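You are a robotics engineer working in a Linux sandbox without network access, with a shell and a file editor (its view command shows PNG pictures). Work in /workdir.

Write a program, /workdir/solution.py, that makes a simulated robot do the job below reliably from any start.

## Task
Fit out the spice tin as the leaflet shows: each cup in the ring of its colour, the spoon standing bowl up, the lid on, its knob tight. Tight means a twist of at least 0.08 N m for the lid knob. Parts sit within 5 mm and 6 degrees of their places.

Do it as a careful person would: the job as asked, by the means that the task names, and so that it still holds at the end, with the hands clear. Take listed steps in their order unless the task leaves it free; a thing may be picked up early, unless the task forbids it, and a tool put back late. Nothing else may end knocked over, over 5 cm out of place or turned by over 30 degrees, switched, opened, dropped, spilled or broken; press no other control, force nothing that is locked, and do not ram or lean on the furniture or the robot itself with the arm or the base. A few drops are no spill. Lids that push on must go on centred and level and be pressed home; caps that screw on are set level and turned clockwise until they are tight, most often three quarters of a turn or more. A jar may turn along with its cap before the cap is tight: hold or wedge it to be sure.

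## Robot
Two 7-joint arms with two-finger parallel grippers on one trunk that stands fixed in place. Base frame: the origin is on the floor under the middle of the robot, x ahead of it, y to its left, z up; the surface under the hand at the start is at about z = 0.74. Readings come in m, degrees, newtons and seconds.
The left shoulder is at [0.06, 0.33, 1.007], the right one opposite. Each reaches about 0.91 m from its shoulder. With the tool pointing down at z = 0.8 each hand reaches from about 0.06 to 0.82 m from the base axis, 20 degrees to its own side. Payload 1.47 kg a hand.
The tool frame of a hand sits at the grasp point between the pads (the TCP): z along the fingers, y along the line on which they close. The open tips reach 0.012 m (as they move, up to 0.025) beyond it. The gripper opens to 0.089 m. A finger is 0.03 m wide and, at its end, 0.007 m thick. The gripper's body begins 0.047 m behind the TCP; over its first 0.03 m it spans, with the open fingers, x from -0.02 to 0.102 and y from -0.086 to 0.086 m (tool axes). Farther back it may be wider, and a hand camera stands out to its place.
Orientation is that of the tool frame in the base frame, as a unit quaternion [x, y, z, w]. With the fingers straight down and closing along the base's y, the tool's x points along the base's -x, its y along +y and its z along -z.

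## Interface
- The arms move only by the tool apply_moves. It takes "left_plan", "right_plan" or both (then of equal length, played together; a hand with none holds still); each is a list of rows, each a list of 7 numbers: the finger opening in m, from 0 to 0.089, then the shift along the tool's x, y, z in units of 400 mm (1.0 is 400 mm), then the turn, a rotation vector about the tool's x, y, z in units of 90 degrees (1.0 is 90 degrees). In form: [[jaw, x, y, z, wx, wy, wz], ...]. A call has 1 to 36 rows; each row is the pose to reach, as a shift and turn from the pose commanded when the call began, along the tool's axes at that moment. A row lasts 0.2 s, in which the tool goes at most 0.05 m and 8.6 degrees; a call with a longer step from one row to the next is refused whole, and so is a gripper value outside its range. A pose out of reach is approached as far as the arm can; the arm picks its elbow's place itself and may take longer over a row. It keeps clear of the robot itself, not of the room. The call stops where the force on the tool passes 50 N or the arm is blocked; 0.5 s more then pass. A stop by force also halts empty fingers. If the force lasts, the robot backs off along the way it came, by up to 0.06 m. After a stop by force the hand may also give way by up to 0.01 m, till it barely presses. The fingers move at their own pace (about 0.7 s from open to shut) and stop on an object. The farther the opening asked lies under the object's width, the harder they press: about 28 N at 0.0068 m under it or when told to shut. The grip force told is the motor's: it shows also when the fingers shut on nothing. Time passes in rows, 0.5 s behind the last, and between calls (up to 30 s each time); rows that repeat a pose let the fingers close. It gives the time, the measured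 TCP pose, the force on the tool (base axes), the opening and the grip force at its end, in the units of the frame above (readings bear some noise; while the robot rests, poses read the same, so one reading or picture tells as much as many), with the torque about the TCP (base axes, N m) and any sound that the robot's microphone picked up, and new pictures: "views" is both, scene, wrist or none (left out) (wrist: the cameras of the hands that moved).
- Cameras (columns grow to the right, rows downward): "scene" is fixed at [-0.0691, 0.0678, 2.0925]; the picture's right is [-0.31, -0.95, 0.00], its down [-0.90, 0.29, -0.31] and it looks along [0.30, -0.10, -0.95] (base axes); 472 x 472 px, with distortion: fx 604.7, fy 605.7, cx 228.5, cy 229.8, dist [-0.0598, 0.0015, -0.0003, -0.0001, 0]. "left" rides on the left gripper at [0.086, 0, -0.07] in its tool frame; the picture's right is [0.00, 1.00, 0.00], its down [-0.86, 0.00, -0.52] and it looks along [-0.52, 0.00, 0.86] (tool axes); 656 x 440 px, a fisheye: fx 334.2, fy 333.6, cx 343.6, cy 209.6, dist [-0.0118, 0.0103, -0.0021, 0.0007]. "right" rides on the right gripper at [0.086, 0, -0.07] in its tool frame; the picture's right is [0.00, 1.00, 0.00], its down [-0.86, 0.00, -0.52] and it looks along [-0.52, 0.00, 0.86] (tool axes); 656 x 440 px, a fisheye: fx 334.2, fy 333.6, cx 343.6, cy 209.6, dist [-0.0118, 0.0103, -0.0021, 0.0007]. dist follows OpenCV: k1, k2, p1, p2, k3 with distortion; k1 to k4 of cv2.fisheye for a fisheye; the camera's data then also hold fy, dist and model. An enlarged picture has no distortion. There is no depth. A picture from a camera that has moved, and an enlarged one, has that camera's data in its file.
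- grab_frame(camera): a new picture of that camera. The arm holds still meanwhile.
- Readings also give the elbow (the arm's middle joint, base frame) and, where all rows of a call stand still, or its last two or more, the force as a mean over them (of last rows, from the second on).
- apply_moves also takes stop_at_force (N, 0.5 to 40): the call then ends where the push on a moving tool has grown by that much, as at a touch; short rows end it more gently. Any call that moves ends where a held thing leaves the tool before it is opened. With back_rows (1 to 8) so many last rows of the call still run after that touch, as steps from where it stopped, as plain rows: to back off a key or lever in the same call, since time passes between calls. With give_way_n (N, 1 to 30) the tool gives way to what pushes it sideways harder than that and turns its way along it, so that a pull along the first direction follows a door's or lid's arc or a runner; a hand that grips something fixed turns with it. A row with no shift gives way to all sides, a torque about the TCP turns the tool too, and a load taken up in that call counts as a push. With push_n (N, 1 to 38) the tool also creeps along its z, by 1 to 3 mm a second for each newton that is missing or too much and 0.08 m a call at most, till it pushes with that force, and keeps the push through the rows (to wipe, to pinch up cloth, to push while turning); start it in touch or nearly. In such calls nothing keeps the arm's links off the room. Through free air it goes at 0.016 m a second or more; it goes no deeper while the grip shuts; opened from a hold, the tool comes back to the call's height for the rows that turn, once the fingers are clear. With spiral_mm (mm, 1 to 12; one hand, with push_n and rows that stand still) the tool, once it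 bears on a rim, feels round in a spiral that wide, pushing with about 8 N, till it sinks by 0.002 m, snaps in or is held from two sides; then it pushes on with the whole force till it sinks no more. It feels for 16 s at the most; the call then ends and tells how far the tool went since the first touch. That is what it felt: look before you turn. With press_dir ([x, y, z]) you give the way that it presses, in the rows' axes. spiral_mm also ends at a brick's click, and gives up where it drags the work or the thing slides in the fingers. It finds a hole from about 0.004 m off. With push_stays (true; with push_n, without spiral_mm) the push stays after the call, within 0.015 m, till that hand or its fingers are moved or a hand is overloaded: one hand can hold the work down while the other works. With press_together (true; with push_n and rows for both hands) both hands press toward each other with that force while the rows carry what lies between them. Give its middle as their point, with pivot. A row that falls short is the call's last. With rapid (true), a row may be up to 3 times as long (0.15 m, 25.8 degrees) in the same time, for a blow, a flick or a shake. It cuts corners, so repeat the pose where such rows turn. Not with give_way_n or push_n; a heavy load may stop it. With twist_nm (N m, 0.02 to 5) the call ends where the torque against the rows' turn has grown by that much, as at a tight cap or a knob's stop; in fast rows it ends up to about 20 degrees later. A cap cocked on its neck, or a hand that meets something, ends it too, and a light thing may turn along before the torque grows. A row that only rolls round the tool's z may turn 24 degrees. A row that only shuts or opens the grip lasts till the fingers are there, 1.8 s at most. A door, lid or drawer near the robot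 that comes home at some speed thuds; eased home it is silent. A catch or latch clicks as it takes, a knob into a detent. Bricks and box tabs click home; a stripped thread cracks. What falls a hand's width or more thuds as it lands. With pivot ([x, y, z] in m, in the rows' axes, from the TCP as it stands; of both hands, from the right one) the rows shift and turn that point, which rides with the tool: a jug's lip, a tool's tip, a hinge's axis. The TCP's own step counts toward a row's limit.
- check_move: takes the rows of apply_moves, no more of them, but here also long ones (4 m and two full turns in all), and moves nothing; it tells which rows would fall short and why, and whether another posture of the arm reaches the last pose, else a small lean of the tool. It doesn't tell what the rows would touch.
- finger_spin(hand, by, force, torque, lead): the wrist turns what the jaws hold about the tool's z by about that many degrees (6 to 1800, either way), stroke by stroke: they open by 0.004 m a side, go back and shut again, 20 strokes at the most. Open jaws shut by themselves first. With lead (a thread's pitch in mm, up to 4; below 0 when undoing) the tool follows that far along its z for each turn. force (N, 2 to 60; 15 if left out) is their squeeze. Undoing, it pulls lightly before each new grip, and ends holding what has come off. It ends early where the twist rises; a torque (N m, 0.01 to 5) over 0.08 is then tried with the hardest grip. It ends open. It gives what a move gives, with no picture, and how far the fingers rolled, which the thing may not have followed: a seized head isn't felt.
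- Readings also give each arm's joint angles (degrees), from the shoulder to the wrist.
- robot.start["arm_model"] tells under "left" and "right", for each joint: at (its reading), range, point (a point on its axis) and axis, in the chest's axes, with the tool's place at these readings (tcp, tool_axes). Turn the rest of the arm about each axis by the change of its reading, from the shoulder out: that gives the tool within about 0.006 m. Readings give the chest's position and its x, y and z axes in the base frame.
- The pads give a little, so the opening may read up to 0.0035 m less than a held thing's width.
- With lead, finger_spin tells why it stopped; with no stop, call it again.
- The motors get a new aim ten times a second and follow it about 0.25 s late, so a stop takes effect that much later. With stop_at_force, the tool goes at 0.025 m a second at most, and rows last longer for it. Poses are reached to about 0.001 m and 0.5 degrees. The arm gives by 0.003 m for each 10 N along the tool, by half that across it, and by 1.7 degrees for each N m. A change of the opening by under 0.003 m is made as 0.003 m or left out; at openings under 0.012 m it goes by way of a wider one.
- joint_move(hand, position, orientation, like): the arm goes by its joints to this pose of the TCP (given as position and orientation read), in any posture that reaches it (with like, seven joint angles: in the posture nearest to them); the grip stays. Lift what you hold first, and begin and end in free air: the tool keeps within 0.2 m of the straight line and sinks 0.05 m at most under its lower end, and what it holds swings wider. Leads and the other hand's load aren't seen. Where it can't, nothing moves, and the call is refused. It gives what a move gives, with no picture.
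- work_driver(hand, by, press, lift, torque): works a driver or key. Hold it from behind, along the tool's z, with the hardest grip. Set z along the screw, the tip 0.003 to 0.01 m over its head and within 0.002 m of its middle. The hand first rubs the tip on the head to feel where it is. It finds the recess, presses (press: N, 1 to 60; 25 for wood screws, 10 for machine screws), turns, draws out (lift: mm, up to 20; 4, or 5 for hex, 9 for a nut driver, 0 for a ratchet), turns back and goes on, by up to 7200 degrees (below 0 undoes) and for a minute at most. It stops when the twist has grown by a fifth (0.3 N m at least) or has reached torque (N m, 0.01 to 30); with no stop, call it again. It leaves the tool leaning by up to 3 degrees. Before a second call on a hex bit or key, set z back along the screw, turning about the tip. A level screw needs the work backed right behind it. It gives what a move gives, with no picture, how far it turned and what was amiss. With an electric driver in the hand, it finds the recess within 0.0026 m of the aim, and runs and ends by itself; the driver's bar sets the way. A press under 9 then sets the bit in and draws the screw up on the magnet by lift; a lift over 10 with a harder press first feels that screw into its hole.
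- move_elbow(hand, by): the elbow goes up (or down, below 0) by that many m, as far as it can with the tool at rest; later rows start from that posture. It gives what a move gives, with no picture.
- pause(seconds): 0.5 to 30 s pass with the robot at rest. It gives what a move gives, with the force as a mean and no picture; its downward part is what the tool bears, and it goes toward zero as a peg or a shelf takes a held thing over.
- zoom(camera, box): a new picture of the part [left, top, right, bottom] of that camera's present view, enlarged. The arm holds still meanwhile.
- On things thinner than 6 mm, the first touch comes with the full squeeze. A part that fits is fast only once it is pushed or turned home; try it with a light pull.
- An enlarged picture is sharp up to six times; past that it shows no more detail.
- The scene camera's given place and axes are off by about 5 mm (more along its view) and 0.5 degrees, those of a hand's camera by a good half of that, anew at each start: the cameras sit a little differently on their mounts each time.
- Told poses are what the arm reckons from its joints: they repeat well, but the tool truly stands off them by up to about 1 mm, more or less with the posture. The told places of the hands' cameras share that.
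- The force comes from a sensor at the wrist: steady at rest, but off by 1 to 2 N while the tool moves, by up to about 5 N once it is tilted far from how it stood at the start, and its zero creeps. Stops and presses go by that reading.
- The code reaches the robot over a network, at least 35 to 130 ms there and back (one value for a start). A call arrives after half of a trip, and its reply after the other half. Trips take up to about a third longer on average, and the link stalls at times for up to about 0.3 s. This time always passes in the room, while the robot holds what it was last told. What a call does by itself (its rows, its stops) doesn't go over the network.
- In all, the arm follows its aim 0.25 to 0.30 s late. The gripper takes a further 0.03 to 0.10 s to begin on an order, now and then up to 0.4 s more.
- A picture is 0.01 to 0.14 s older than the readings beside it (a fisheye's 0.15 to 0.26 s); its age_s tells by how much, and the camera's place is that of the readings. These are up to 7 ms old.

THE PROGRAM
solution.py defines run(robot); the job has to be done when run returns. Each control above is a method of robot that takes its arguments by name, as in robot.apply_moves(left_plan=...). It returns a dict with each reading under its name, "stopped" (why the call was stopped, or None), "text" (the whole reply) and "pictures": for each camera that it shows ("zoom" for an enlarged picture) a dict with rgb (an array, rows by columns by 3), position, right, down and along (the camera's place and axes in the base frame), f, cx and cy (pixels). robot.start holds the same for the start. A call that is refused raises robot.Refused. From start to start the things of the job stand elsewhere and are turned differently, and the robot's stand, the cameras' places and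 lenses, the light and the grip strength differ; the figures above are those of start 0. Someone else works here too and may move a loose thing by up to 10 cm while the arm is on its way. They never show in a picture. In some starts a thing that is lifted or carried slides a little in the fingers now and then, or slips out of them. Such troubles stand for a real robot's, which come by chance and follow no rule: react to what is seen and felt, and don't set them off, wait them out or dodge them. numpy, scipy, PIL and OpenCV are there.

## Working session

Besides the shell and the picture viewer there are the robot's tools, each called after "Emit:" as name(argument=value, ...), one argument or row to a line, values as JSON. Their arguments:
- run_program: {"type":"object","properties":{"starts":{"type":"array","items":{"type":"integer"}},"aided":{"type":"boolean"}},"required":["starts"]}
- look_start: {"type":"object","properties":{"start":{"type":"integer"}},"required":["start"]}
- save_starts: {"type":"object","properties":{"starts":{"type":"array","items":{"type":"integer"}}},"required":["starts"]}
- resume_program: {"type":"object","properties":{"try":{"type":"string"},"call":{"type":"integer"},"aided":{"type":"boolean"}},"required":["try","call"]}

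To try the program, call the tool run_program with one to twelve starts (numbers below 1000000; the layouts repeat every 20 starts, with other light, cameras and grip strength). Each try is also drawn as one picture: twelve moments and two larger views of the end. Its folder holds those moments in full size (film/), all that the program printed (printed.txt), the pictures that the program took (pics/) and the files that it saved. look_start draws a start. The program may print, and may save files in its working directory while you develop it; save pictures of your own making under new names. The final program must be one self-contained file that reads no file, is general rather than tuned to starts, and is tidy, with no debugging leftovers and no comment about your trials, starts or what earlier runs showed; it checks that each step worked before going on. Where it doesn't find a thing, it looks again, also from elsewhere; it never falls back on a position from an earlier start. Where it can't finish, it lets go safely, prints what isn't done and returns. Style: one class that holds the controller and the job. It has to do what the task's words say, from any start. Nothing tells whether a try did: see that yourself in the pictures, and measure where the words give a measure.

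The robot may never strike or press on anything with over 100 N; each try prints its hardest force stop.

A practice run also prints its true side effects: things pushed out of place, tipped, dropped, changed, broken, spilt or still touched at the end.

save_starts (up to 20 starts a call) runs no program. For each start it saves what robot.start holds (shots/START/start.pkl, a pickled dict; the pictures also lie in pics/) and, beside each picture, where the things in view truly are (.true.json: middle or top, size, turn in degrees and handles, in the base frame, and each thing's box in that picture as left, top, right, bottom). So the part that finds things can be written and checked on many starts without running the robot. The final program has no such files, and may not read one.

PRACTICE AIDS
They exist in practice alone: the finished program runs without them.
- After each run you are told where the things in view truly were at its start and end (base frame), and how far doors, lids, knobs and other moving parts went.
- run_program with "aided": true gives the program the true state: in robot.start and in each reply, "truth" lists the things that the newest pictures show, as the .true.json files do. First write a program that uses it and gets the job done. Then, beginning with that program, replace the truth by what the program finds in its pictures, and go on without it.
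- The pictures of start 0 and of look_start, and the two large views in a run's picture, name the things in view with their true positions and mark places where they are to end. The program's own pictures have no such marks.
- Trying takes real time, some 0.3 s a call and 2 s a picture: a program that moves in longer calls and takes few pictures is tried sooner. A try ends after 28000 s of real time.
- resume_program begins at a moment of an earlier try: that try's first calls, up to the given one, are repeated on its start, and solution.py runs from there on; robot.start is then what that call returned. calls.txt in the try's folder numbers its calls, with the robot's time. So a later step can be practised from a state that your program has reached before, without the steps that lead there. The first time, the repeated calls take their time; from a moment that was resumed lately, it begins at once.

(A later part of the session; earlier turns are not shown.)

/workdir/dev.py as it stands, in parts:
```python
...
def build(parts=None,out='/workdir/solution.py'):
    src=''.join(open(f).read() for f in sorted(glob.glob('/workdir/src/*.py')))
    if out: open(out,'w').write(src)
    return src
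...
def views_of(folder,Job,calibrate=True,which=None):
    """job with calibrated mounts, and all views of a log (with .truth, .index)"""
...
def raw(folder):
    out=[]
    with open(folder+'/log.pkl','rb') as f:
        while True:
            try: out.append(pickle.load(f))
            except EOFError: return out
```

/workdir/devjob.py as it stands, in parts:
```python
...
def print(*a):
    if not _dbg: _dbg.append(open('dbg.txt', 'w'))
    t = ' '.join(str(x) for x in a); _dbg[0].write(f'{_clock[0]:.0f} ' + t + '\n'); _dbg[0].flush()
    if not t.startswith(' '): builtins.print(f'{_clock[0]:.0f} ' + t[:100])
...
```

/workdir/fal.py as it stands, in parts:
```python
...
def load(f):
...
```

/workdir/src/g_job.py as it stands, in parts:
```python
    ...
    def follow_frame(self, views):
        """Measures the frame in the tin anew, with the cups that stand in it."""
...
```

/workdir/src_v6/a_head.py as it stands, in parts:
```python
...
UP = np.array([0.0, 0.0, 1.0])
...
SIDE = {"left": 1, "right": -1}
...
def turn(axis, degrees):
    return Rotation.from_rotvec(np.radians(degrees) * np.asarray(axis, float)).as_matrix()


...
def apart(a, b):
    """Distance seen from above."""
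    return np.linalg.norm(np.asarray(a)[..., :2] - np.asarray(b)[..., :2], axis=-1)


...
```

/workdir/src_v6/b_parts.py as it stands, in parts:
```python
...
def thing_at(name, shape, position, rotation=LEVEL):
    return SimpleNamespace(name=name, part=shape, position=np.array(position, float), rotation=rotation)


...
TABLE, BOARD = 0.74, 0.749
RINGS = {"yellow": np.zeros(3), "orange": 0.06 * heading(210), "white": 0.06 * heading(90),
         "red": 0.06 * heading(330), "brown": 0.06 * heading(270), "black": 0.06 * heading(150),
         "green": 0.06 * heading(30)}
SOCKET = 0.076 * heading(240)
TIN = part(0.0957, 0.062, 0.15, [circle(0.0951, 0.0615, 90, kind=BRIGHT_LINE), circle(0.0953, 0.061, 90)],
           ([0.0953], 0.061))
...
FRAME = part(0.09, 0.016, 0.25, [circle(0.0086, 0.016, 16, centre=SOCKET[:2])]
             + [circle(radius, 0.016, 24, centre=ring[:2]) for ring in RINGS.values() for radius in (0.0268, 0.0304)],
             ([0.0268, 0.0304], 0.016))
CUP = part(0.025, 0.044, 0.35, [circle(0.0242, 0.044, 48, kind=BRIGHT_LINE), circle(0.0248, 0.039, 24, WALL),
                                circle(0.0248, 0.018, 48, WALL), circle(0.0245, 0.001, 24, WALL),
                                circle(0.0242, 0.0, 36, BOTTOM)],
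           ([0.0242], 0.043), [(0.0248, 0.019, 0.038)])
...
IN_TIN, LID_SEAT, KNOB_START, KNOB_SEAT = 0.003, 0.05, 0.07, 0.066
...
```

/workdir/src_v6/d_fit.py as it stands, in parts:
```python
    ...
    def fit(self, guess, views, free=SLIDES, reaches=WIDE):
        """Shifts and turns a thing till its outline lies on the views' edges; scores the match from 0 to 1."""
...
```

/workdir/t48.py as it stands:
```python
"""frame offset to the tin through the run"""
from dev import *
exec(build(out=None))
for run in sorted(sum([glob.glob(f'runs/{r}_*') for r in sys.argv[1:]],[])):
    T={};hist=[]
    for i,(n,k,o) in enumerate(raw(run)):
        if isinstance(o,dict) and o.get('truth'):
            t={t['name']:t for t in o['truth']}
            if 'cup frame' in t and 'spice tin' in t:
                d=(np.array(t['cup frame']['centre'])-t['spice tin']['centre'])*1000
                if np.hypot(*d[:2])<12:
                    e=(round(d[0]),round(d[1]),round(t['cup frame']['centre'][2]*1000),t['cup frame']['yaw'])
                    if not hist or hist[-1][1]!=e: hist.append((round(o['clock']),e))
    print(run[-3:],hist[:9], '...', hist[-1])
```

```bash
cd /workdir && sed -i "s/round(o\['clock'\])/round(o.get('clock',-1))/" t48.py && python3 t48.py 049 044
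```

```text
247 [(76, (0, 2, 836, -90.0)), (78, (0, 0, 836, -90.0)), (82, (0, 1, 760, -90.0)), (114, (1, 1, 760, -90.0)), (247, (2, 0, 760, -90.0)), (300, (2, 1, 760, -89.0)), (424, (1, 1, 760, -89.0)), (446, (1, 0, 760, -89.0)), (451, (2, 0, 760, -89.0))] ... (451, (2, 0, 760, -89.0))
248 [(80, (-1, -1, 837, -90.0)), (-1, (-1, 0, 837, -90.0)), (81, (0, 0, 836, -90.0)), (86, (1, 0, 760, -90.0)), (117, (2, 0, 760, -90.0)), (142, (3, 0, 760, -91.0)), (202, (2, 1, 760, -90.0)), (254, (2, 1, 760, -91.0)), (280, (2, 2, 760, -90.0))] ... (480, (1, 1, 760, -91.0))
249 [(74, (1, 0, 837, -90.0)), (75, (0, 0, 837, -90.0)), (80, (1, -2, 760, -91.0)), (174, (1, -1, 760, -91.0)), (203, (0, -1, 760, -91.0)), (227, (1, -1, 760, -90.0)), (250, (0, -1, 760, -90.0)), (277, (1, -1, 760, -90.0)), (303, (0, -1, 760, -90.0))] ... (403, (1, -1, 760, -90.0))
250 [(77, (0, 2, 837, -90.0)), (78, (0, 0, 837, -90.0)), (83, (2, -1, 760, -90.0)), (84, (2, 0, 760, -90.0)), (116, (2, -1, 760, -90.0)), (165, (2, 0, 760, -90.0)), (290, (2, 0, 760, -89.0)), (354, (3, 0, 760, -89.0)), (389, (2, 0, 760, -89.0))] ... (430, (2, -1, 760, -89.0))
251 [(72, (-1, -1, 837, -90.0)), (73, (0, 0, 837, -90.0)), (77, (1, -1, 760, -90.0)), (301, (2, -1, 760, -90.0)), (359, (1, -1, 760, -90.0)), (382, (1, 0, 760, -90.0)), (408, (2, -1, 760, -90.0)), (458, (1, -1, 760, -89.0)), (520, (2, -1, 760, -89.0))] ... (592, (1, -2, 760, -89.0))
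252 [(75, (0, 1, 838, -90.0)), (76, (1, -1, 838, -90.0)), (80, (0, -1, 760, -90.0)), (114, (1, -2, 760, -91.0)), (149, (1, -2, 760, -90.0)), (231, (1, -1, 760, -90.0)), (429, (2, -1, 760, -90.0))] ... (429, (2, -1, 760, -90.0))
253 [(82, (0, 1, 836, -90.0)), (87, (0, 1, 760, -90.0)), (145, (1, 2, 760, -90.0)), (531, (2, 2, 760, -90.0))] ... (531, (2, 2, 760, -90.0))
254 [(72, (0, 0, 838, -90.0)), (77, (-1, -1, 761, -90.0)), (78, (-1, -1, 760, -90.0)), (134, (0, 0, 760, -90.0)), (392, (0, 1, 760, -89.0)), (418, (1, 1, 760, -89.0)), (678, (0, 1, 760, -89.0)), (695, (0, 0, 760, -89.0)), (724, (1, 0, 760, -89.0))] ... (724, (1, 0, 760, -89.0))
255 [(71, (0, 2, 837, -90.0)), (73, (1, 0, 837, -90.0)), (77, (0, 0, 761, -90.0)), (78, (0, 0, 760, -90.0)), (265, (0, 1, 760, -90.0)), (290, (1, 1, 760, -90.0)), (477, (0, 1, 760, -90.0)), (485, (0, 0, 760, -90.0)), (521, (1, 0, 760, -90.0))] ... (521, (1, 0, 760, -90.0))
256 [(82, (1, -1, 837, -90.0)), (83, (0, 0, 837, -91.0)), (87, (0, 0, 761, -91.0)), (88, (0, 0, 760, -91.0)), (177, (0, 1, 760, -91.0)), (227, (0, 2, 760, -91.0)), (346, (0, 1, 760, -91.0)), (514, (-1, 1, 760, -91.0)), (549, (0, 1, 760, -91.0))] ... (549, (0, 1, 760, -91.0))
257 [(74, (0, 0, 836, -90.0)), (75, (0, -1, 836, -90.0)), (79, (0, -2, 760, -90.0)), (110, (1, -2, 760, -90.0)), (165, (1, -2, 760, -91.0)), (225, (1, -1, 760, -91.0)), (418, (0, -1, 760, -91.0)), (446, (1, -1, 760, -91.0)), (468, (1, -2, 760, -91.0))] ... (468, (1, -2, 760, -91.0))
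258 [(73, (0, 0, 837, -90.0)), (74, (0, 1, 836, -90.0)), (78, (0, 0, 760, -90.0)), (248, (0, 0, 760, -89.0)), (272, (0, 1, 760, -89.0)), (298, (1, 0, 760, -89.0)), (350, (1, 1, 760, -89.0)), (466, (0, 1, 760, -89.0)), (478, (1, 1, 760, -89.0))] ... (501, (1, 0, 760, -89.0))
412 [(74, (-1, 0, 838, -90.0)), (-1, (0, 0, 838, -90.0)), (80, (0, -1, 760, -90.0)), (114, (1, -1, 760, -90.0)), (313, (1, -1, 760, -91.0)), (484, (1, -2, 760, -91.0))] ... (484, (1, -2, 760, -91.0))
413 [(79, (-1, 0, 837, -90.0)), (80, (0, -1, 837, -90.0)), (85, (1, -1, 760, -90.0)), (167, (1, -1, 760, -89.0)), (222, (1, 0, 760, -89.0)), (311, (1, -1, 760, -89.0)), (344, (1, 0, 760, -89.0)), (385, (1, -1, 760, -89.0)), (458, (2, -1, 760, -89.0))] ... (472, (2, -1, 760, -89.0))
414 [(75, (0, 0, 837, -90.0)), (-1, (0, 0, 838, -90.0)), (76, (1, 0, 838, -90.0)), (80, (1, 0, 760, -90.0)), (139, (2, 0, 760, -89.0)), (336, (3, 0, 760, -90.0)), (451, (3, 1, 760, -90.0)), (488, (2, 1, 760, -90.0)), (494, (2, 0, 760, -90.0))] ... (523, (3, 0, 760, -90.0))
415 [(69, (1, -3, 838, -90.0)), (70, (1, 0, 838, -90.0)), (75, (1, -1, 760, -90.0)), (105, (2, -2, 760, -90.0)), (135, (2, -1, 760, -90.0)), (219, (3, -1, 760, -90.0)), (345, (3, -1, 760, -91.0)), (440, (3, 0, 760, -91.0)), (476, (2, 0, 760, -91.0))] ... (522, (3, -1, 760, -91.0))
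416 [(76, (-1, -1, 838, -90.0)), (78, (1, 0, 838, -90.0)), (82, (0, 0, 760, -90.0)), (256, (0, 1, 760, -90.0)), (279, (-1, 1, 760, -89.0)), (305, (0, 1, 760, -89.0)), (557, (-1, 1, 760, -89.0)), (561, (0, 1, 760, -89.0))] ... (561, (0, 1, 760, -89.0))
417 [(168, (1, 1, 838, -90.0)), (169, (0, 0, 837, -90.0)), (173, (1, 0, 760, -90.0)), (310, (1, 1, 760, -90.0)), (360, (2, 1, 760, -90.0)), (602, (2, 0, 760, -90.0)), (614, (3, 0, 760, -90.0))] ... (614, (3, 0, 760, -90.0))
418 [(72, (1, 0, 836, -90.0)), (-1, (0, 0, 836, -90.0)), (74, (0, -1, 836, -90.0)), (78, (1, -2, 760, -90.0)), (271, (2, -2, 760, -90.0)), (297, (1, -2, 760, -90.0)), (426, (2, -2, 760, -90.0)), (440, (1, -3, 760, -90.0))] ... (440, (1, -3, 760, -90.0))
419 [(67, (0, 1, 838, -90.0)), (68, (0, 0, 837, -90.0)), (72, (-1, 0, 760, -90.0)), (179, (0, -1, 760, -90.0)), (205, (0, 0, 760, -90.0)), (501, (1, 0, 760, -90.0))] ... (501, (1, 0, 760, -90.0))
420 [(71, (-2, -1, 836, -90.0)), (72, (1, -1, 837, -90.0)), (73, (-1, 0, 836, -90.0)), (77, (0, 0, 760, -90.0)), (108, (-1, 0, 760, -90.0)), (197, (-1, 1, 760, -90.0)), (244, (-2, 2, 760, -90.0)), (297, (-2, 1, 760, -90.0)), (382, (-2, 2, 760, -90.0))] ... (465, (-2, 2, 760, -90.0))
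421 [(69, (0, 1, 837, -90.0)), (75, (1, -1, 760, -90.0)), (76, (0, -1, 760, -90.0)), (139, (1, 0, 760, -90.0)), (193, (2, 0, 760, -90.0)), (400, (3, 0, 760, -90.0)), (415, (2, 0, 760, -90.0))] ... (415, (2, 0, 760, -90.0))
422 [(70, (1, 1, 837, -90.0)), (71, (0, 0, 838, -90.0)), (75, (0, -1, 761, -90.0)), (76, (1, 0, 760, -90.0)), (157, (0, 0, 760, -90.0)), (184, (1, -1, 760, -90.0)), (264, (2, -1, 760, -90.0)), (294, (1, -1, 760, -90.0)), (390, (2, -1, 760, -90.0))] ... (464, (1, -2, 760, -90.0))
423 [(76, (-1, 1, 835, -90.0)), (77, (-1, 1, 836, -90.0)), (81, (-1, 2, 760, -90.0)), (190, (0, 2, 760, -90.0)), (216, (0, 3, 760, -91.0)), (298, (0, 3, 760, -90.0)), (348, (0, 3, 760, -91.0)), (399, (0, 2, 760, -90.0)), (401, (0, 2, 760, -91.0))] ... (561, (-1, 3, 760, -91.0))
```

```bash
cd /workdir && cat devjob.py | head -70; sed -n 60,100p dev.py; head -60 runs/049_start415/dbg.txt
```

```text
import builtins
_dbg = []
_clock = [0]
def print(*a):
    if not _dbg: _dbg.append(open('dbg.txt', 'w'))
    t = ' '.join(str(x) for x in a); _dbg[0].write(f'{_clock[0]:.0f} ' + t + '\n'); _dbg[0].flush()
    if not t.startswith(' '): builtins.print(f'{_clock[0]:.0f} ' + t[:100])
def _show(t): return f"{t.name} {t.position.round(4)} tilt {tilt_of(t.rotation):.1f} s {getattr(t,'score',-1):.2f}/{getattr(t,'seen',-1):.2f}"
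class Dev(SpiceTinJob):
    def call(s, c, **k):
        r = super().call(c, **k); _clock[0] = s.state['clock']
        if c == 'move_elbow': print('elbow moved')
        return r
    def proven(s, f):
        print('   fit', _show(f)); return SpiceTinJob.proven(f)
    def survey(s, due):
        try: super().survey(due)
        finally: print('   survey', '; '.join(_show(t) for t in s.things.values()))
    def lower(s, foot, yaw):
        r = super().lower(foot, yaw); print('   lower', s.held.name, round(r, 4), s.state[s.held.hand + '_ft_force'])
        if r > GRIPS[s.held.name].play: print('early touch', s.held.name, round(r, 4))
        return r
    def look_in_hand(s, v):
        a = s.held.offset; super().look_in_hand(v); print('   hand', ((s.held.offset - a) * 1000).round(1), _show(s.things[s.held.name]))
    def tighten(s, hand, rest):
        r = super().tighten(hand, rest); print('   tight', round(s.screwed), round(s.state[hand + '_moment'][2] - rest, 3)); return r
    def choose(s, o):
        w = super().choose(o); print('   way', w.hand, round(w.cost, 1), round(yaw_and_lean(w.rotation)[0]), getattr(w, 'relay', '')); return w
    def set_down(s, foot):
        print('set down', s.held.name, foot.round(3)); super().set_down(foot)
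    def spoon_in(s, hole, v):
        t = super().spoon_in(hole, v); print('   spoon_in', hole.round(4), t and (_show(t), np.degrees(t.rotation[:2, 2]).round(1))); return t
    else:
        A=np.c_[p['right'],p['down'],p['along']]; R=A@np.array([[0.0, -0.856, -0.517], [1.0, 0.0, 0.0], [0.0, -0.517, 0.856]]).T
        j.state[hand+'_orientation']=Rotation.from_matrix(R).as_quat(); j.state[hand+'_position']=np.array(p['position'])-R@[.086,0,-.0693]; j.state[hand+'_finger_gap']=.0888
    return j.make_view(hand,p)
def overlay(j,v,things,scale=1.0,box=None,gain=1.0,pad=25):
    im=cv2.resize(np.clip(v.rgb*gain,0,255).astype('u1'),None,fx=scale,fy=scale,interpolation=cv2.INTER_CUBIC); allp=[]
    for t,col in zip(things,[(0,255,0),(255,0,255),(0,255,255),(255,255,0)]*9):
        P,_,_=j.outline(v,t)
        if len(P)==0: continue
        px=(j.project(v,P)+.5)*scale-.5; allp.append(px)
        for u in px: cv2.circle(im,tuple(int(round(a*16)) for a in u),14,col,-1,cv2.LINE_AA,4)
    if box and allp:
        a=np.vstack(allp); c=(a.min(0)+a.max(0))/2; h=(a.max(0)-a.min(0)).max()/2+pad
        im=cv2.warpAffine(im,np.array([[box/2/h,0,(h-c[0])*box/2/h],[0,box/2/h,(h-c[1])*box/2/h]]),(box,box),flags=cv2.INTER_AREA if h>box/2 else cv2.INTER_CUBIC)
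    elif box: im=cv2.resize(im,(box,box))
    return im
def job0(Job,s=0):
    st=start(s); j=Job(Fake(st))
    for h in('left','right'): j.calibrate([j.make_view(h,st['pictures'][h])])
    return j
def revive(j,v):
    v.rgb=v.rgb.astype(np.float32); v.image=np.sqrt(v.rgb+6.0)*16.0; v.edges=j.edge_field(v.image,v.scale); return v
def tr(v,key):
    return next((t for n,t in v.truth.items() if key in n),None)
def raw(folder):
    out=[]
    with open(folder+'/log.pkl','rb') as f:
        while True:
            try: out.append(pickle.load(f))
            except EOFError: return out
38    survey tin [ 0.5078 -0.1113  0.749 ] tilt 0.0 s 0.52/4.53; lid [ 0.5076 -0.3556  0.7503] tilt 0.3 s 0.78/4.10; frame [0.5064 0.1298 0.746 ] tilt 0.6 s 0.54/4.26; green [ 0.2981 -0.3795  0.7485] tilt 18.1 s 0.79/2.28; red [ 0.3275 -0.0337  0.7501] tilt 1.3 s 0.78/2.11; black [ 0.3452 -0.1111  0.7508] tilt 1.7 s 0.76/1.74; yellow [ 0.3453 -0.2866  0.7504] tilt 0.3 s 0.72/2.43; brown [ 0.3273 -0.1944  0.7496] tilt 2.6 s 0.67/2.12; orange [0.2994 0.0678 0.7484] tilt 20.9 s 0.65/2.58; white [0.3053 0.2083 0.7481] tilt 1.0 s 0.62/2.30; knob [0.3753 0.0795 0.749 ] tilt 0.0 s 0.56/1.66; holder [ 0.4134 -0.2362  0.749 ] tilt 0.0 s 0.37/4.43; spoon [ 0.4134 -0.2362  0.749 ] tilt 0.0 s -1.00/-1.00
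52    way left 1.2 60 
56    fit frame [0.5054 0.13   0.749 ] tilt 0.0 s 0.73/1.00
60    fit frame [0.5057 0.1306 0.7483] tilt 0.3 s 0.77/0.91
62    fit frame [0.5059 0.1305 0.749 ] tilt 0.0 s 0.70/0.73
69    hand [ 0.4 -0.   0.4] frame [ 0.5068 -0.1122  0.8291] tilt 0.6 s 0.60/0.66
69    fit tin [ 0.5067 -0.1097  0.749 ] tilt 0.0 s 0.48/0.83
75    lower frame -0.0007 [0.1, 0.1, 0.6]
79    fit frame [ 0.5069 -0.1112  0.7511] tilt 0.3 s 0.72/1.00
83    way right 0.3 -240 False
88    fit yellow [ 0.3446 -0.2865  0.749 ] tilt 0.0 s 0.79/0.47
90    fit yellow [ 0.3444 -0.2862  0.749 ] tilt 0.0 s 0.82/0.49
92    fit yellow [ 0.3441 -0.2858  0.749 ] tilt 0.0 s 0.71/0.50
100    hand [ 0.5 -0.3 -0.5] yellow [ 0.5074 -0.1107  0.8305] tilt 0.5 s 0.65/0.36
100    fit frame [ 0.508  -0.1123  0.752 ] tilt 0.0 s 0.77/0.74
105    lower yellow 0.001 [-0.4, -0.3, 0.8]
109    fit yellow [ 0.5084 -0.1121  0.752 ] tilt 0.0 s 0.54/0.47
109    way right 0.0 -150 False
113    fit orange [0.3    0.069  0.7501] tilt 21.2 s 0.76/0.46
116    fit orange [0.2994 0.0681 0.749 ] tilt 21.4 s 0.71/0.48
118    fit orange [0.2993 0.0684 0.7491] tilt 21.5 s 0.66/0.49
125    hand [-0.2 -0.1 -0.2] orange [0.2991 0.0684 0.8352] tilt 21.1 s 0.75/0.34
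128    hand [ 0.4  0.2 -0.7] orange [ 0.4569 -0.1418  0.8284] tilt 0.7 s 0.62/0.34
128    fit frame [ 0.5079 -0.1122  0.752 ] tilt 0.0 s 0.69/0.62
136    lower orange 0.0051 [-0.6, -0.1, 0.3]
140    fit orange [ 0.4573 -0.1431  0.752 ] tilt 0.0 s 0.74/0.43
140    way right 0.7 -90 False
143    fit white [0.3071 0.2098 0.7522] tilt 0.5 s 0.70/0.49
145    fit white [0.3068 0.2095 0.7527] tilt 0.3 s 0.69/0.49
148    fit white [0.307  0.2083 0.7497] tilt 1.0 s 0.67/0.51
153 Step 'white': the right arm was stopped: stopped in row 5 (right hand): the held thing left the tool; the commanded pose is now the measured one.
187    fit frame [ 0.5099 -0.1129  0.752 ] tilt 0.0 s 0.58/2.49
187    survey tin [ 0.5076 -0.111   0.749 ] tilt 0.0 s 0.51/3.00; frame [ 0.5099 -0.1129  0.752 ] tilt 0.0 s -1.00/-1.00; yellow [ 0.5099 -0.1129  0.752 ] tilt 0.0 s 0.54/0.47; orange [ 0.4581 -0.1433  0.752 ] tilt 0.0 s 0.74/0.43; holder [ 0.4125 -0.2366  0.749 ] tilt 0.0 s 0.39/2.78; lid [ 0.5074 -0.3564  0.7497] tilt 0.1 s 0.87/4.22; black [ 0.3449 -0.1113  0.7488] tilt 0.9 s 0.80/1.33; green [ 0.2975 -0.3804  0.7482] tilt 17.6 s 0.78/1.97; brown [ 0.3267 -0.194   0.7487] tilt 1.2 s 0.75/1.42; red [ 0.3275 -0.0339  0.7488] tilt 0.7 s 0.75/1.50; white [0.3241 0.1856 0.7487] tilt 1.3 s 0.64/1.42; knob [0.375  0.0794 0.749 ] tilt 0.0 s 0.56/1.22; spoon [ 0.4125 -0.2366  0.749 ] tilt 0.0 s -1.00/-1.00
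187    way right 0.5 -90 False
201    fit white [0.3259 0.1851 0.749 ] tilt 0.0 s 0.59/0.49
203    fit white [0.326  0.1861 0.752 ] tilt 0.4 s 0.68/0.49
206    fit white [0.3259 0.1845 0.749 ] tilt 0.0 s 0.57/0.51
213    hand [ 0.4 -0.5 -0.2] white [ 0.5088 -0.0524  0.8291] tilt 0.3 s 0.63/0.37
213    fit frame [ 0.509  -0.1118  0.752 ] tilt 0.0 s 0.67/0.18
219    lower white -0.0004 [-0.2, 0.1, -0.1]
222    fit white [ 0.51   -0.0514  0.752 ] tilt 0.0 s 0.65/0.38
222    way right 1.0 -45 False
226    fit red [ 0.3278 -0.0336  0.749 ] tilt 0.0 s 0.75/0.46
228    fit red [ 0.3272 -0.0333  0.749 ] tilt 0.0 s 0.73/0.48
230    fit red [ 0.3272 -0.0332  0.749 ] tilt 0.0 s 0.70/0.49
237    hand [ 0.1 -0.1 -2. ] red [ 0.5614 -0.1405  0.8306] tilt 1.3 s 0.79/0.33
237    fit frame [ 0.5093 -0.1119  0.752 ] tilt 0.0 s 0.73/0.55
244    lower red 0.0021 [-0.8, -0.2, 0.4]
247    fit red [ 0.5619 -0.1423  0.752 ] tilt 0.0 s 0.69/0.43
247    way right 0.0 -90 False
251    fit brown [ 0.3266 -0.1927  0.749 ] tilt 0.0 s 0.72/0.46
253    fit brown [ 0.3264 -0.193   0.749 ] tilt 0.0 s 0.66/0.48
255    fit brown [ 0.3262 -0.1923  0.749 ] tilt 0.0 s 0.71/0.49
262    hand [-0.2 -0.3 -0.7] brown [ 0.5092 -0.1717  0.8305] tilt 0.5 s 0.67/0.33
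262    fit frame [ 0.509  -0.1118  0.752 ] tilt 0.0 s 0.63/0.53
267    lower brown 0.0007 [-0.3, 0.1, -0.7]
271    fit brown [ 0.5094 -0.1715  0.752 ] tilt 0.0 s 0.66/0.43
271    way right 0.0 -210 False
276    fit black [ 0.3448 -0.1107  0.749 ] tilt 0.0 s 0.74/0.46
278    fit black [ 0.344  -0.1102  0.749 ] tilt 0.0 s 0.65/0.48
```

```bash
cd /workdir && cat > t49.py <<'EOF'
"""cup offset to its ring while it is lowered"""
from dev import *
exec(build(out=None))
KEY=dict(yellow='turmeric', orange='masala', white='salt', red='chilli', brown='clove', black='peppercorn', green='cardamom')
R=[]
for run in sorted(sum([glob.glob(f'runs/{r}_*') for r in sys.argv[1:]],[])):
    L=[(n,k,o) for n,k,o in raw(run) if isinstance(o,dict) and n!='check_move']
    st={}; seq=[]
    for n,k,o in L:
        st.update({a:b for a,b in o.items() if a not in('pictures','truth')})
        seq.append((n,k,dict(st),{t['name']:t for t in o.get('truth',[])}))
    for c in RINGS:
        nm=KEY[c]+' cup'; rec=[]
        for i,(n,k,s,T) in enumerate(seq):
            if nm in T and 'cup frame' in T:
                fr=T['cup frame']; ring=np.array(fr['centre'])+turn(UP,fr['yaw']+90)@RINGS[c]
                p=np.array(T[nm]['centre'])
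                if apart(p,ring)<0.01: rec.append((i,p,ring,np.array(fr['centre'])))
        hi=[r for r in rec if r[1][2]>0.8]
        if not hi: continue
        h=hi[-1]; lo=[r for r in rec if r[0]>h[0]]
        if len(lo)<3: continue
        n,k,s,T=seq[lo[0][0]]; hand='left' if 'left_plan' in k else 'right'
        Rm=Rotation.from_quat(s[hand+'_orientation']).as_matrix()
        dt=np.array(s[hand+'_position'])-seq[h[0]][2][hand+'_position']
        R.append((c,hand,Rm,(h[1]-h[2])[:2]*1e3,(lo[0][1]-h[2])[:2]*1e3,(lo[2][1]-h[2])[:2]*1e3,(lo[0][3]-h[3])[:2]*1e3,(lo[2][3]-h[3])[:2]*1e3,dt[:2]*1e3))
pickle.dump(R,open('t49.pkl','wb'))
for hand in SIDE:
  for c in list(RINGS)+[None]:
    r=[x for x in R if x[1]==hand and (c is None or x[0]==c)]
    if r:
        print(hand,c,len(r),*[f'{nm} {np.mean([x[i] for x in r],0).round(1)}±{np.std([x[i] for x in r],0).round(1)}' for i,nm in((3,'hover'),(4,'low'),(5,'rel'),(6,'frlow'),(7,'frrel'),(8,'tcp'))])
  r=[x for x in R if x[1]==hand]
  print(' tool axes',*[f'{nm} {np.mean([x[i]@x[2][:2,:2] for x in r],0).round(1)}±{np.std([x[i]@x[2][:2,:2] for x in r],0).round(1)}' for i,nm in((3,'hover'),(4,'low'),(5,'rel'),(6,'frlow'),(7,'frrel'),(8,'tcp'))])
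EOF
python3 t49.py 049 044
```

```text
left yellow 2 hover [0.5 0.5]±[0.5 0.5] low [0.  0.5]±[0.  0.5] rel [0.5 0.5]±[0.5 0.5] frlow [0. 0.]±[0. 0.] frrel [0. 0.]±[0. 0.] tcp [-0.3  0.2]±[0.1 0.6]
left orange 5 hover [0.2 0. ]±[0.5 0.6] low [-0.  -0.2]±[0.7 0.7] rel [ 0.2 -0.2]±[0.8 0.7] frlow [0.2 0.2]±[0.4 0.4] frrel [0.2 0.2]±[0.4 0.4] tcp [0.1 0.3]±[0.7 0.6]
left white 16 hover [-0.1  0.3]±[0.6 0.4] low [-0.3  0.5]±[0.8 0.6] rel [-0.1  0.4]±[0.7 0.6] frlow [0.  0.1]±[0.  0.2] frrel [0.  0.1]±[0.  0.2] tcp [-0.2 -0. ]±[0.7 0.8]
left black 3 hover [ 0.1 -0.7]±[0.2 0.5] low [ 0.5 -0.7]±[0.4 0.5] rel [ 0.5 -0.7]±[0.4 0.5] frlow [0. 0.]±[0. 0.] frrel [0. 0.]±[0. 0.] tcp [ 0.  -0.1]±[0.3 0.6]
left green 2 hover [0.3 0. ]±[0.3 1. ] low [ 0.3 -0.5]±[0.3 0.5] rel [ 0.8 -0.5]±[0.2 0.5] frlow [0. 0.]±[0. 0.] frrel [0. 0.]±[0. 0.] tcp [-0.  -0.3]±[0.  0.4]
left None 28 hover [0.  0.1]±[0.6 0.6] low [-0.1  0.2]±[0.7 0.7] rel [0.1 0.2]±[0.7 0.7] frlow [0.  0.1]±[0.2 0.3] frrel [0.  0.1]±[0.2 0.3] tcp [-0.1  0. ]±[0.6 0.7]
 tool axes hover [-0.1  0.1]±[0.6 0.6] low [-0.3  0.2]±[0.7 0.7] rel [-0.2  0.1]±[0.8 0.7] frlow [ 0. -0.]±[0.3 0.1] frrel [ 0. -0.]±[0.3 0.1] tcp [0.1 0.1]±[0.7 0.7]
right yellow 22 hover [ 0.  -0.5]±[0.5 0.5] low [ 0.5 -0.5]±[0.7 0.8] rel [ 0.5 -0.5]±[0.7 0.8] frlow [ 0.2 -0.1]±[0.5 0.3] frrel [ 0.2 -0.1]±[0.5 0.3] tcp [0.3 0. ]±[0.6 0.7]
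right orange 19 hover [0.1 0.4]±[0.5 0.5] low [0.1 0.1]±[0.7 0.8] rel [0.3 0.2]±[0.7 0.7] frlow [0.3 0.2]±[0.5 0.4] frrel [0.3 0.2]±[0.5 0.4] tcp [ 0.3 -0.2]±[0.6 0.8]
right white 8 hover [0.1 0.8]±[0.6 0.7] low [-0.   0.5]±[0.7 0.5] rel [-0.1  0.5]±[0.8 0.5] frlow [0.  0.4]±[0.5 0.5] frrel [0.  0.4]±[0.5 0.5] tcp [-0.3  0.1]±[0.7 0.4]
right red 24 hover [-0.1  0.3]±[0.8 0.6] low [0.1 0.2]±[1.  0.7] rel [0.1 0.1]±[1.1 0.8] frlow [0. 0.]±[0.5 0.4] frrel [0. 0.]±[0.5 0.4] tcp [0.1 0.1]±[0.7 0.6]
right brown 24 hover [-0.4  0.9]±[0.5 0.7] low [0.2 1. ]±[0.6 0.7] rel [0.3 1. ]±[0.6 0.7] frlow [0.  0.4]±[0.2 0.5] frrel [0.  0.4]±[0.2 0.5] tcp [0.5 0.2]±[0.6 0.7]
right black 21 hover [ 0.2 -0. ]±[1.1 0.7] low [ 0.2 -0.2]±[0.9 0.9] rel [ 0.1 -0.3]±[1.  0.8] frlow [ 0.  -0.1]±[0.6 0.4] frrel [ 0.  -0.1]±[0.6 0.4] tcp [ 0.1 -0.3]±[0.5 0.7]
right green 22 hover [0.9 0.2]±[0.7 0.6] low [0.9 0.3]±[0.7 0.9] rel [0.9 0.3]±[0.7 0.8] frlow [0.3 0. ]±[0.4 0.4] frrel [0.3 0. ]±[0.4 0.4] tcp [-0.   0.1]±[0.5 0.8]
right None 140 hover [0.1 0.3]±[0.8 0.7] low [0.3 0.2]±[0.8 0.9] rel [0.3 0.2]±[0.9 0.9] frlow [0.1 0.1]±[0.5 0.5] frrel [0.1 0.1]±[0.5 0.5] tcp [0.2 0. ]±[0.6 0.7]
 tool axes hover [ 0.7 -0. ]±[0.7 0.6] low [0.7 0.1]±[0.8 0.7] rel [0.7 0.1]±[0.8 0.7] frlow [0.3 0. ]±[0.5 0.3] frrel [0.3 0. ]±[0.5 0.3] tcp [0.1 0.1]±[0.7 0.7]
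```

```bash
cd /workdir && cat > t50.py <<'EOF'
"""frame - tin as measured in the views with a cup in hand"""
from dev import *
exec(build(out=None))
from multiprocessing import Pool
KEY=dict(yellow='turmeric', orange='masala', white='salt', red='chilli', brown='clove', black='peppercorn', green='cardamom')
def one(run):
    j,views=views_of(run,SpiceTinJob); out=[]; T={}
    for v in views:
        T.update(v.truth)
        if not v.fisheye or 'cup frame' not in T or 'spice tin' not in T: continue
        f,t=np.array(T['cup frame']['centre']),np.array(T['spice tin']['centre'])
        if apart(f,t)>0.01 or f[2]>0.765: continue
        cups={c:np.array(T[KEY[c]+' cup']['centre']) for c in RINGS if KEY[c]+' cup' in T}
        held=[c for c,p in cups.items() if p[2]>0.83 and apart(p,t+RINGS[c])<0.01]
        sp='spice spoon' in T and T['spice spoon']['centre'][2]>0.82 and apart(T['spice spoon']['centre'],t+SOCKET)<0.01
        if not held and not sp: continue
        j.placed=['frame']+[c for c,p in cups.items() if p[2]<0.78 and apart(p,t+RINGS[c])<0.01]
        j.things={c:thing_at(c,CUP,p-0.022*UP) for c,p in cups.items()}
        j.things['tin']=thing_at('tin',TIN,[*t[:2],BOARD]); j.things['frame']=thing_at('frame',FRAME,[*t[:2],BOARD+IN_TIN])
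        try: fr=j.follow_frame([v])
        except Trouble: continue
        tin=j.fit(j.things['tin'],[v])
        out.append((run[-3:],(held or ['spoon'])[0],v.hand,((fr.position-tin.position)-(f-t))[:2]*1e3,(f-t)[:2]*1e3,tin.score,tin.seen,(tin.position-t)[:2]*1e3,(fr.position-f)[:2]*1e3))
    return out
if __name__=='__main__':
    R=sum(Pool(4).map(one,sorted(sum([glob.glob(f'runs/{r}_*') for r in sys.argv[1:]],[]))),[])
    pickle.dump(R,open('t50.pkl','wb'))
    for c in list(RINGS)+['spoon']:
        r=[x for x in R if x[1]==c]; e=np.array([x[3] for x in r])
        if r: print(c,len(r),'err',e.mean(0),e.std(0),'max',np.abs(e).max(0),'score',np.percentile([x[5] for x in r],[0,50]),'seen',np.percentile([x[6] for x in r],[0,50]))
EOF
nproc; time python3 t50.py 049
```

```text
2
Still running in the background as job /tmp/bash_jobs.1000/842d5d2a4e12 (pid 10660).
```

```bash
top -bn1 | head -15; free -m; cat /tmp/bash_jobs.1000/842d5d2a4e12/std*
```

```text
top - 17:19:37 up 12:27,  0 users,  load average: 0.00, 0.06, 0.27
Tasks: 86 total, 1 running, 85 sleep, 0 d-sleep, 0 stopped, 0 zombie
%Cpu(s):  0.0 us,  2.2 sy,  0.0 ni, 91.3 id,  2.2 wa,  0.0 hi,  0.0 si,  4.3 st 
MiB Mem :   3984.7 total,    742.4 free,   3314.1 used,    104.5 buff/cache     
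MiB Swap:      0.0 total,      0.0 free,      0.0 used.    670.7 avail Mem 

  PID USER      PR  NI    VIRT    RES    SHR S  %CPU  %MEM     TIME+ COMMAND
    1 root      10 -10   66148  13876   9968 S   0.0   0.3   3:25.87 process_a+
    2 root      20   0       0      0      0 S   0.0   0.0   0:00.01 kthreadd
    3 root      20   0       0      0      0 S   0.0   0.0   0:00.00 pool_work+
    4 root       0 -20       0      0      0 I   0.0   0.0   0:00.00 kworker/R+
    5 root       0 -20       0      0      0 I   0.0   0.0   0:00.00 kworker/R+
    6 root       0 -20       0      0      0 I   0.0   0.0   0:00.00 kworker/R+
    7 root       0 -20       0      0      0 I   0.0   0.0   0:00.00 kworker/R+
    8 root       0 -20       0      0      0 I   0.0   0.0   0:00.00 kworker/R+
               total        used        free      shared  buff/cache   available
Mem:            3984        3314         742          13         104         670
Swap:              0           0           0
2
```

```bash
cd /workdir && kill -- -$(cat /tmp/bash_jobs.1000/842d5d2a4e12/pid); cat > t50.py <<'EOF'
"""frame - tin as measured in the views with a cup in hand"""
from dev import *
exec(build(out=None))
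KEY=dict(yellow='turmeric', orange='masala', white='salt', red='chilli', brown='clove', black='peppercorn', green='cardamom')
def one(run):
    T={}; want={}; first=[]
    for i,(n,k,o) in enumerate(raw(run)):
        if not isinstance(o,dict): continue
        T.update({t['name']:t for t in o.get('truth',[])})
        if n!='grab_frame': continue
        if len(first)<10: first.append(i)
        if 'cup frame' not in T or 'spice tin' not in T: continue
        f,t=np.array(T['cup frame']['centre']),np.array(T['spice tin']['centre'])
        if apart(f,t)>0.01 or f[2]>0.765: continue
        cups={c:np.array(T[KEY[c]+' cup']['centre']) for c in RINGS if KEY[c]+' cup' in T}
        held=[c for c,p in cups.items() if p[2]>0.83 and apart(p,t+RINGS[c])<0.01]
        sp='spice spoon' in T and T['spice spoon']['centre'][2]>0.82 and apart(T['spice spoon']['centre'],t+SOCKET)<0.01
        if held or sp: want[i]=(f,t,cups,held)
    j,views=views_of(run,SpiceTinJob,which=lambda i:i in want or i in first); out=[]
    for v in views:
        if v.index not in want: continue
        f,t,cups,held=want[v.index]
        j.placed=['frame']+[c for c,p in cups.items() if p[2]<0.78 and apart(p,t+RINGS[c])<0.01]
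        j.things={c:thing_at(c,CUP,p-0.022*UP) for c,p in cups.items()}
        j.things['tin']=thing_at('tin',TIN,[*t[:2],BOARD]); j.things['frame']=thing_at('frame',FRAME,[*t[:2],BOARD+IN_TIN])
        try: fr=j.follow_frame([v])
        except Trouble: continue
        tin=j.fit(j.things['tin'],[v])
        out.append((run[-3:],(held or ['spoon'])[0],v.hand,((fr.position-tin.position)-(f-t))[:2]*1e3,(f-t)[:2]*1e3,tin.score,tin.seen,(tin.position-t)[:2]*1e3,(fr.position-f)[:2]*1e3,v.axes))
    return out
if __name__=='__main__':
    R=sum(map(one,sorted(sum([glob.glob(f'runs/{r}_*') for r in sys.argv[1:]],[]))),[])
    pickle.dump(R,open('t50.pkl','wb'))
    for c in list(RINGS)+['spoon']:
        r=[x for x in R if x[1]==c]; e=np.array([x[3] for x in r])
        if r: print(c,len(r),'err',e.mean(0),e.std(0),'max',np.abs(e).max(0),'score',np.percentile([x[5] for x in r],[0,50]),'seen',np.percentile([x[6] for x in r],[0,50]))
EOF
time timeout 500 python3 t50.py 049 044
```

```text
yellow 24 err [ 0.14 -0.1 ] [0.46 0.39] max [1.26 0.93] score [0.42 0.65] seen [0.6 0.7]
orange 24 err [0.12 0.19] [0.54 0.49] max [1.84 1.26] score [0.41 0.56] seen [0.44 0.48]
white 24 err [-0.11 -0.08] [0.43 0.51] max [1.62 1.21] score [0.5  0.69] seen [0.47 0.5 ]
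red 24 err [-0.19 -0.06] [1.15 0.63] max [5.19 1.78] score [0.51 0.62] seen [0.47 0.49]
brown 24 err [-0.16  0.07] [0.33 0.45] max [0.78 1.12] score [0.37 0.63] seen [0.45 0.48]
black 24 err [-0.3  -0.33] [0.74 0.98] max [1.97 4.22] score [0.46 0.64] seen [0.46 0.48]
green 24 err [0.28 0.22] [0.69 0.7 ] max [1.81 1.77] score [0.49 0.66] seen [0.49 0.55]
spoon 24 err [-0.43 -0.04] [0.49 0.44] max [1.52 1.24] score [0.49 0.63] seen [0.6  0.62]
real	1m1.941s
user	0m54.058s
sys	0m5.352s
```

```bash
cd /workdir && python3 -c "
from dev import *
R=pickle.load(open('t50.pkl','rb'))
for x in R:
    if np.abs(x[3]).max()>1.5: print(x[0],x[1],x[2],'err',x[3],'true',x[4],'%.2f %.2f'%(x[5],x[6]),'tin',x[7],'frame',x[8])
"; grep -n "fit frame" runs/049_start4{12,13,14}/dbg.txt | awk '{print $NF}' | tr '\n' ' '
```

```text
248 green right err [0.4  1.77] true [2. 1.] 0.54 0.61 tin [-0.53 -1.69] frame [-0.14  0.09]
249 black right err [-1.97  0.97] true [ 1. -1.] 0.65 0.67 tin [ 1.12 -0.53] frame [-0.86  0.44]
249 green right err [0.68 1.62] true [ 0. -1.] 0.63 0.62 tin [-0.33 -1.19] frame [0.34 0.43]
251 black right err [ 0.49 -1.6 ] true [1. 0.] 0.75 0.47 tin [-0.    0.43] frame [ 0.49 -1.17]
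253 orange left err [1.84 1.26] true [0. 1.] 0.41 0.47 tin [-1.03 -1.46] frame [ 0.82 -0.2 ]
412 green right err [1.81 0.34] true [ 1. -1.] 0.54 0.51 tin [-1.35 -0.34] frame [ 0.46 -0.  ]
414 spoon right err [-1.52  0.38] true [3. 0.] 0.62 0.63 tin [0.51 0.33] frame [-1.    0.71]
415 white right err [-1.62  1.21] true [ 2. -1.] 0.50 0.53 tin [ 1.13 -0.53] frame [-0.49  0.69]
415 red right err [-5.19  1.78] true [ 3. -1.] 0.60 0.48 tin [ 1.8  -1.11] frame [-3.39  0.67]
415 green right err [1.55 0.97] true [ 3. -1.] 0.50 0.49 tin [-1.14 -2.1 ] frame [ 0.4  -1.14]
416 black right err [-1.9   0.61] true [0. 1.] 0.60 0.58 tin [ 0.88 -1.19] frame [-1.02 -0.58]
419 red right err [ 1.85 -0.79] true [-1.  0.] 0.58 0.73 tin [-1.55 -0.43] frame [ 0.3  -1.22]
422 green right err [1.78 0.74] true [ 1. -1.] 0.64 0.71 tin [-1.39 -0.75] frame [ 0.39 -0.01]
423 black right err [-0.53 -4.22] true [0. 3.] 0.57 0.46 tin [0.36 1.7 ] frame [-0.18 -2.52]
0.89/1.00 0.83/0.92 0.75/0.68 0.82/1.00 0.78/0.72 0.77/0.58 0.66/0.49 0.77/0.54 0.82/0.52 0.58/0.46 0.74/0.18 0.57/0.22 0.64/0.52 0.72/0.60 0.56/0.53 0.90/1.00 0.86/0.91 0.79/0.69 0.86/1.00 0.75/0.74 0.76/0.62 0.78/0.55 0.79/0.53 0.82/0.52 0.66/0.48 0.66/0.45 0.55/0.21 0.71/0.54 0.76/0.61 0.57/0.53 0.70/1.00 0.72/0.90 0.82/0.68 0.81/1.00 0.74/0.74 0.70/0.65 0.62/0.55 0.68/0.56 0.61/2.35 0.71/0.54 0.69/0.50 0.69/0.17 0.60/0.24 0.64/0.54 0.65/0.62 0.47/0.53 
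```

```bash
cd /workdir && python3 -c "
from dev import *
R=pickle.load(open('t49.pkl','rb'))
lo=np.array([x[4] for x in R]).ravel(); fr=np.array([x[6] for x in R]).ravel(); hv=np.array([x[3] for x in R]).ravel()
for a in np.arange(-2.5,2.6,0.5):
    m=abs(hv-a)<.25; m2=abs(lo-a)<.25
    print(a,m.sum(),fr[m].mean().round(2) if m.any() else '', m2.sum(),fr[m2].mean().round(2) if m2.any() else '')
"; grep -h "early touch" runs/04[49]_*/dbg.txt; grep -h "lower" runs/049_*/dbg.txt | awk '{print $3,$4}' | sort | awk '{a[$1]=a[$1]" "$2*1000} END{for(k in a) print k,a[k]}'
```

```text
-2.5 0  0 
-2.0 2 -1.0 6 -0.83
-1.5 3 -0.67 1 -1.0
-1.0 47 -0.15 56 -0.16
-0.5 5 0.0 5 -0.2
0.0 171 0.05 137 0.03
0.5 11 0.0 12 0.0
1.0 83 0.3 98 0.29
1.5 4 0.75 4 0.5
2.0 10 0.9 16 0.94
2.5 0  1 1.0
590 early touch knob 0.0036
orange  -0.1 0.1 0.2 0.2 0.2 0.2 0.4 0.5 0.7 0.7 1.2 5.1
brown  -0.1 -0.2 -0.9 -1.1 -1.2 -1.2 -1.2 -1.3 -1.3 -1.5 -1.7 0.7
red  -0.3 -0.7 -0.8 -1.4 -1.5 -1.5 1.4 1.5 1.5 1.5 2.1 2.7
lid  -0.1 -0.1 -0.1 -0.1 -0.1 -0.5 0 0.1 0.2 0.2 0.2 1.3
yellow  -0.1 -0.2 -0.8 0.1 0.2 0.5 0.5 0.7 0.8 0.9 1 1.3
white  -0.3 -0.4 -0.5 -0.9 0.8 0.9 1 1.1 1.2 1.2 1.5 1.5 1.6
frame  0 -0.1 -0.4 -0.4 -0.7 -0.7 0 0.1 0.2 0.2 0.4 0.7
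spoon  -3.6 -3.7 -3.7 -3.7 -3.9 -4 -4 -4.2 -4.2 -4.3 -4.4 -4.7
knob  -0.2 -0.2 -0.3 -0.6 -0.7 -0.7 -0.9 -1 -1.1 -2 0.1 0.8
black  -0.4 -0.5 -0.7 -0.8 -0.8 -1 -1.1 -1.3 -1.4 -1.6 1 1.7
green  0 -0.1 -0.2 -0.3 -0.3 -0.4 -0.6 -0.6 -0.6 -0.8 -1.1 0.9 1.3
```

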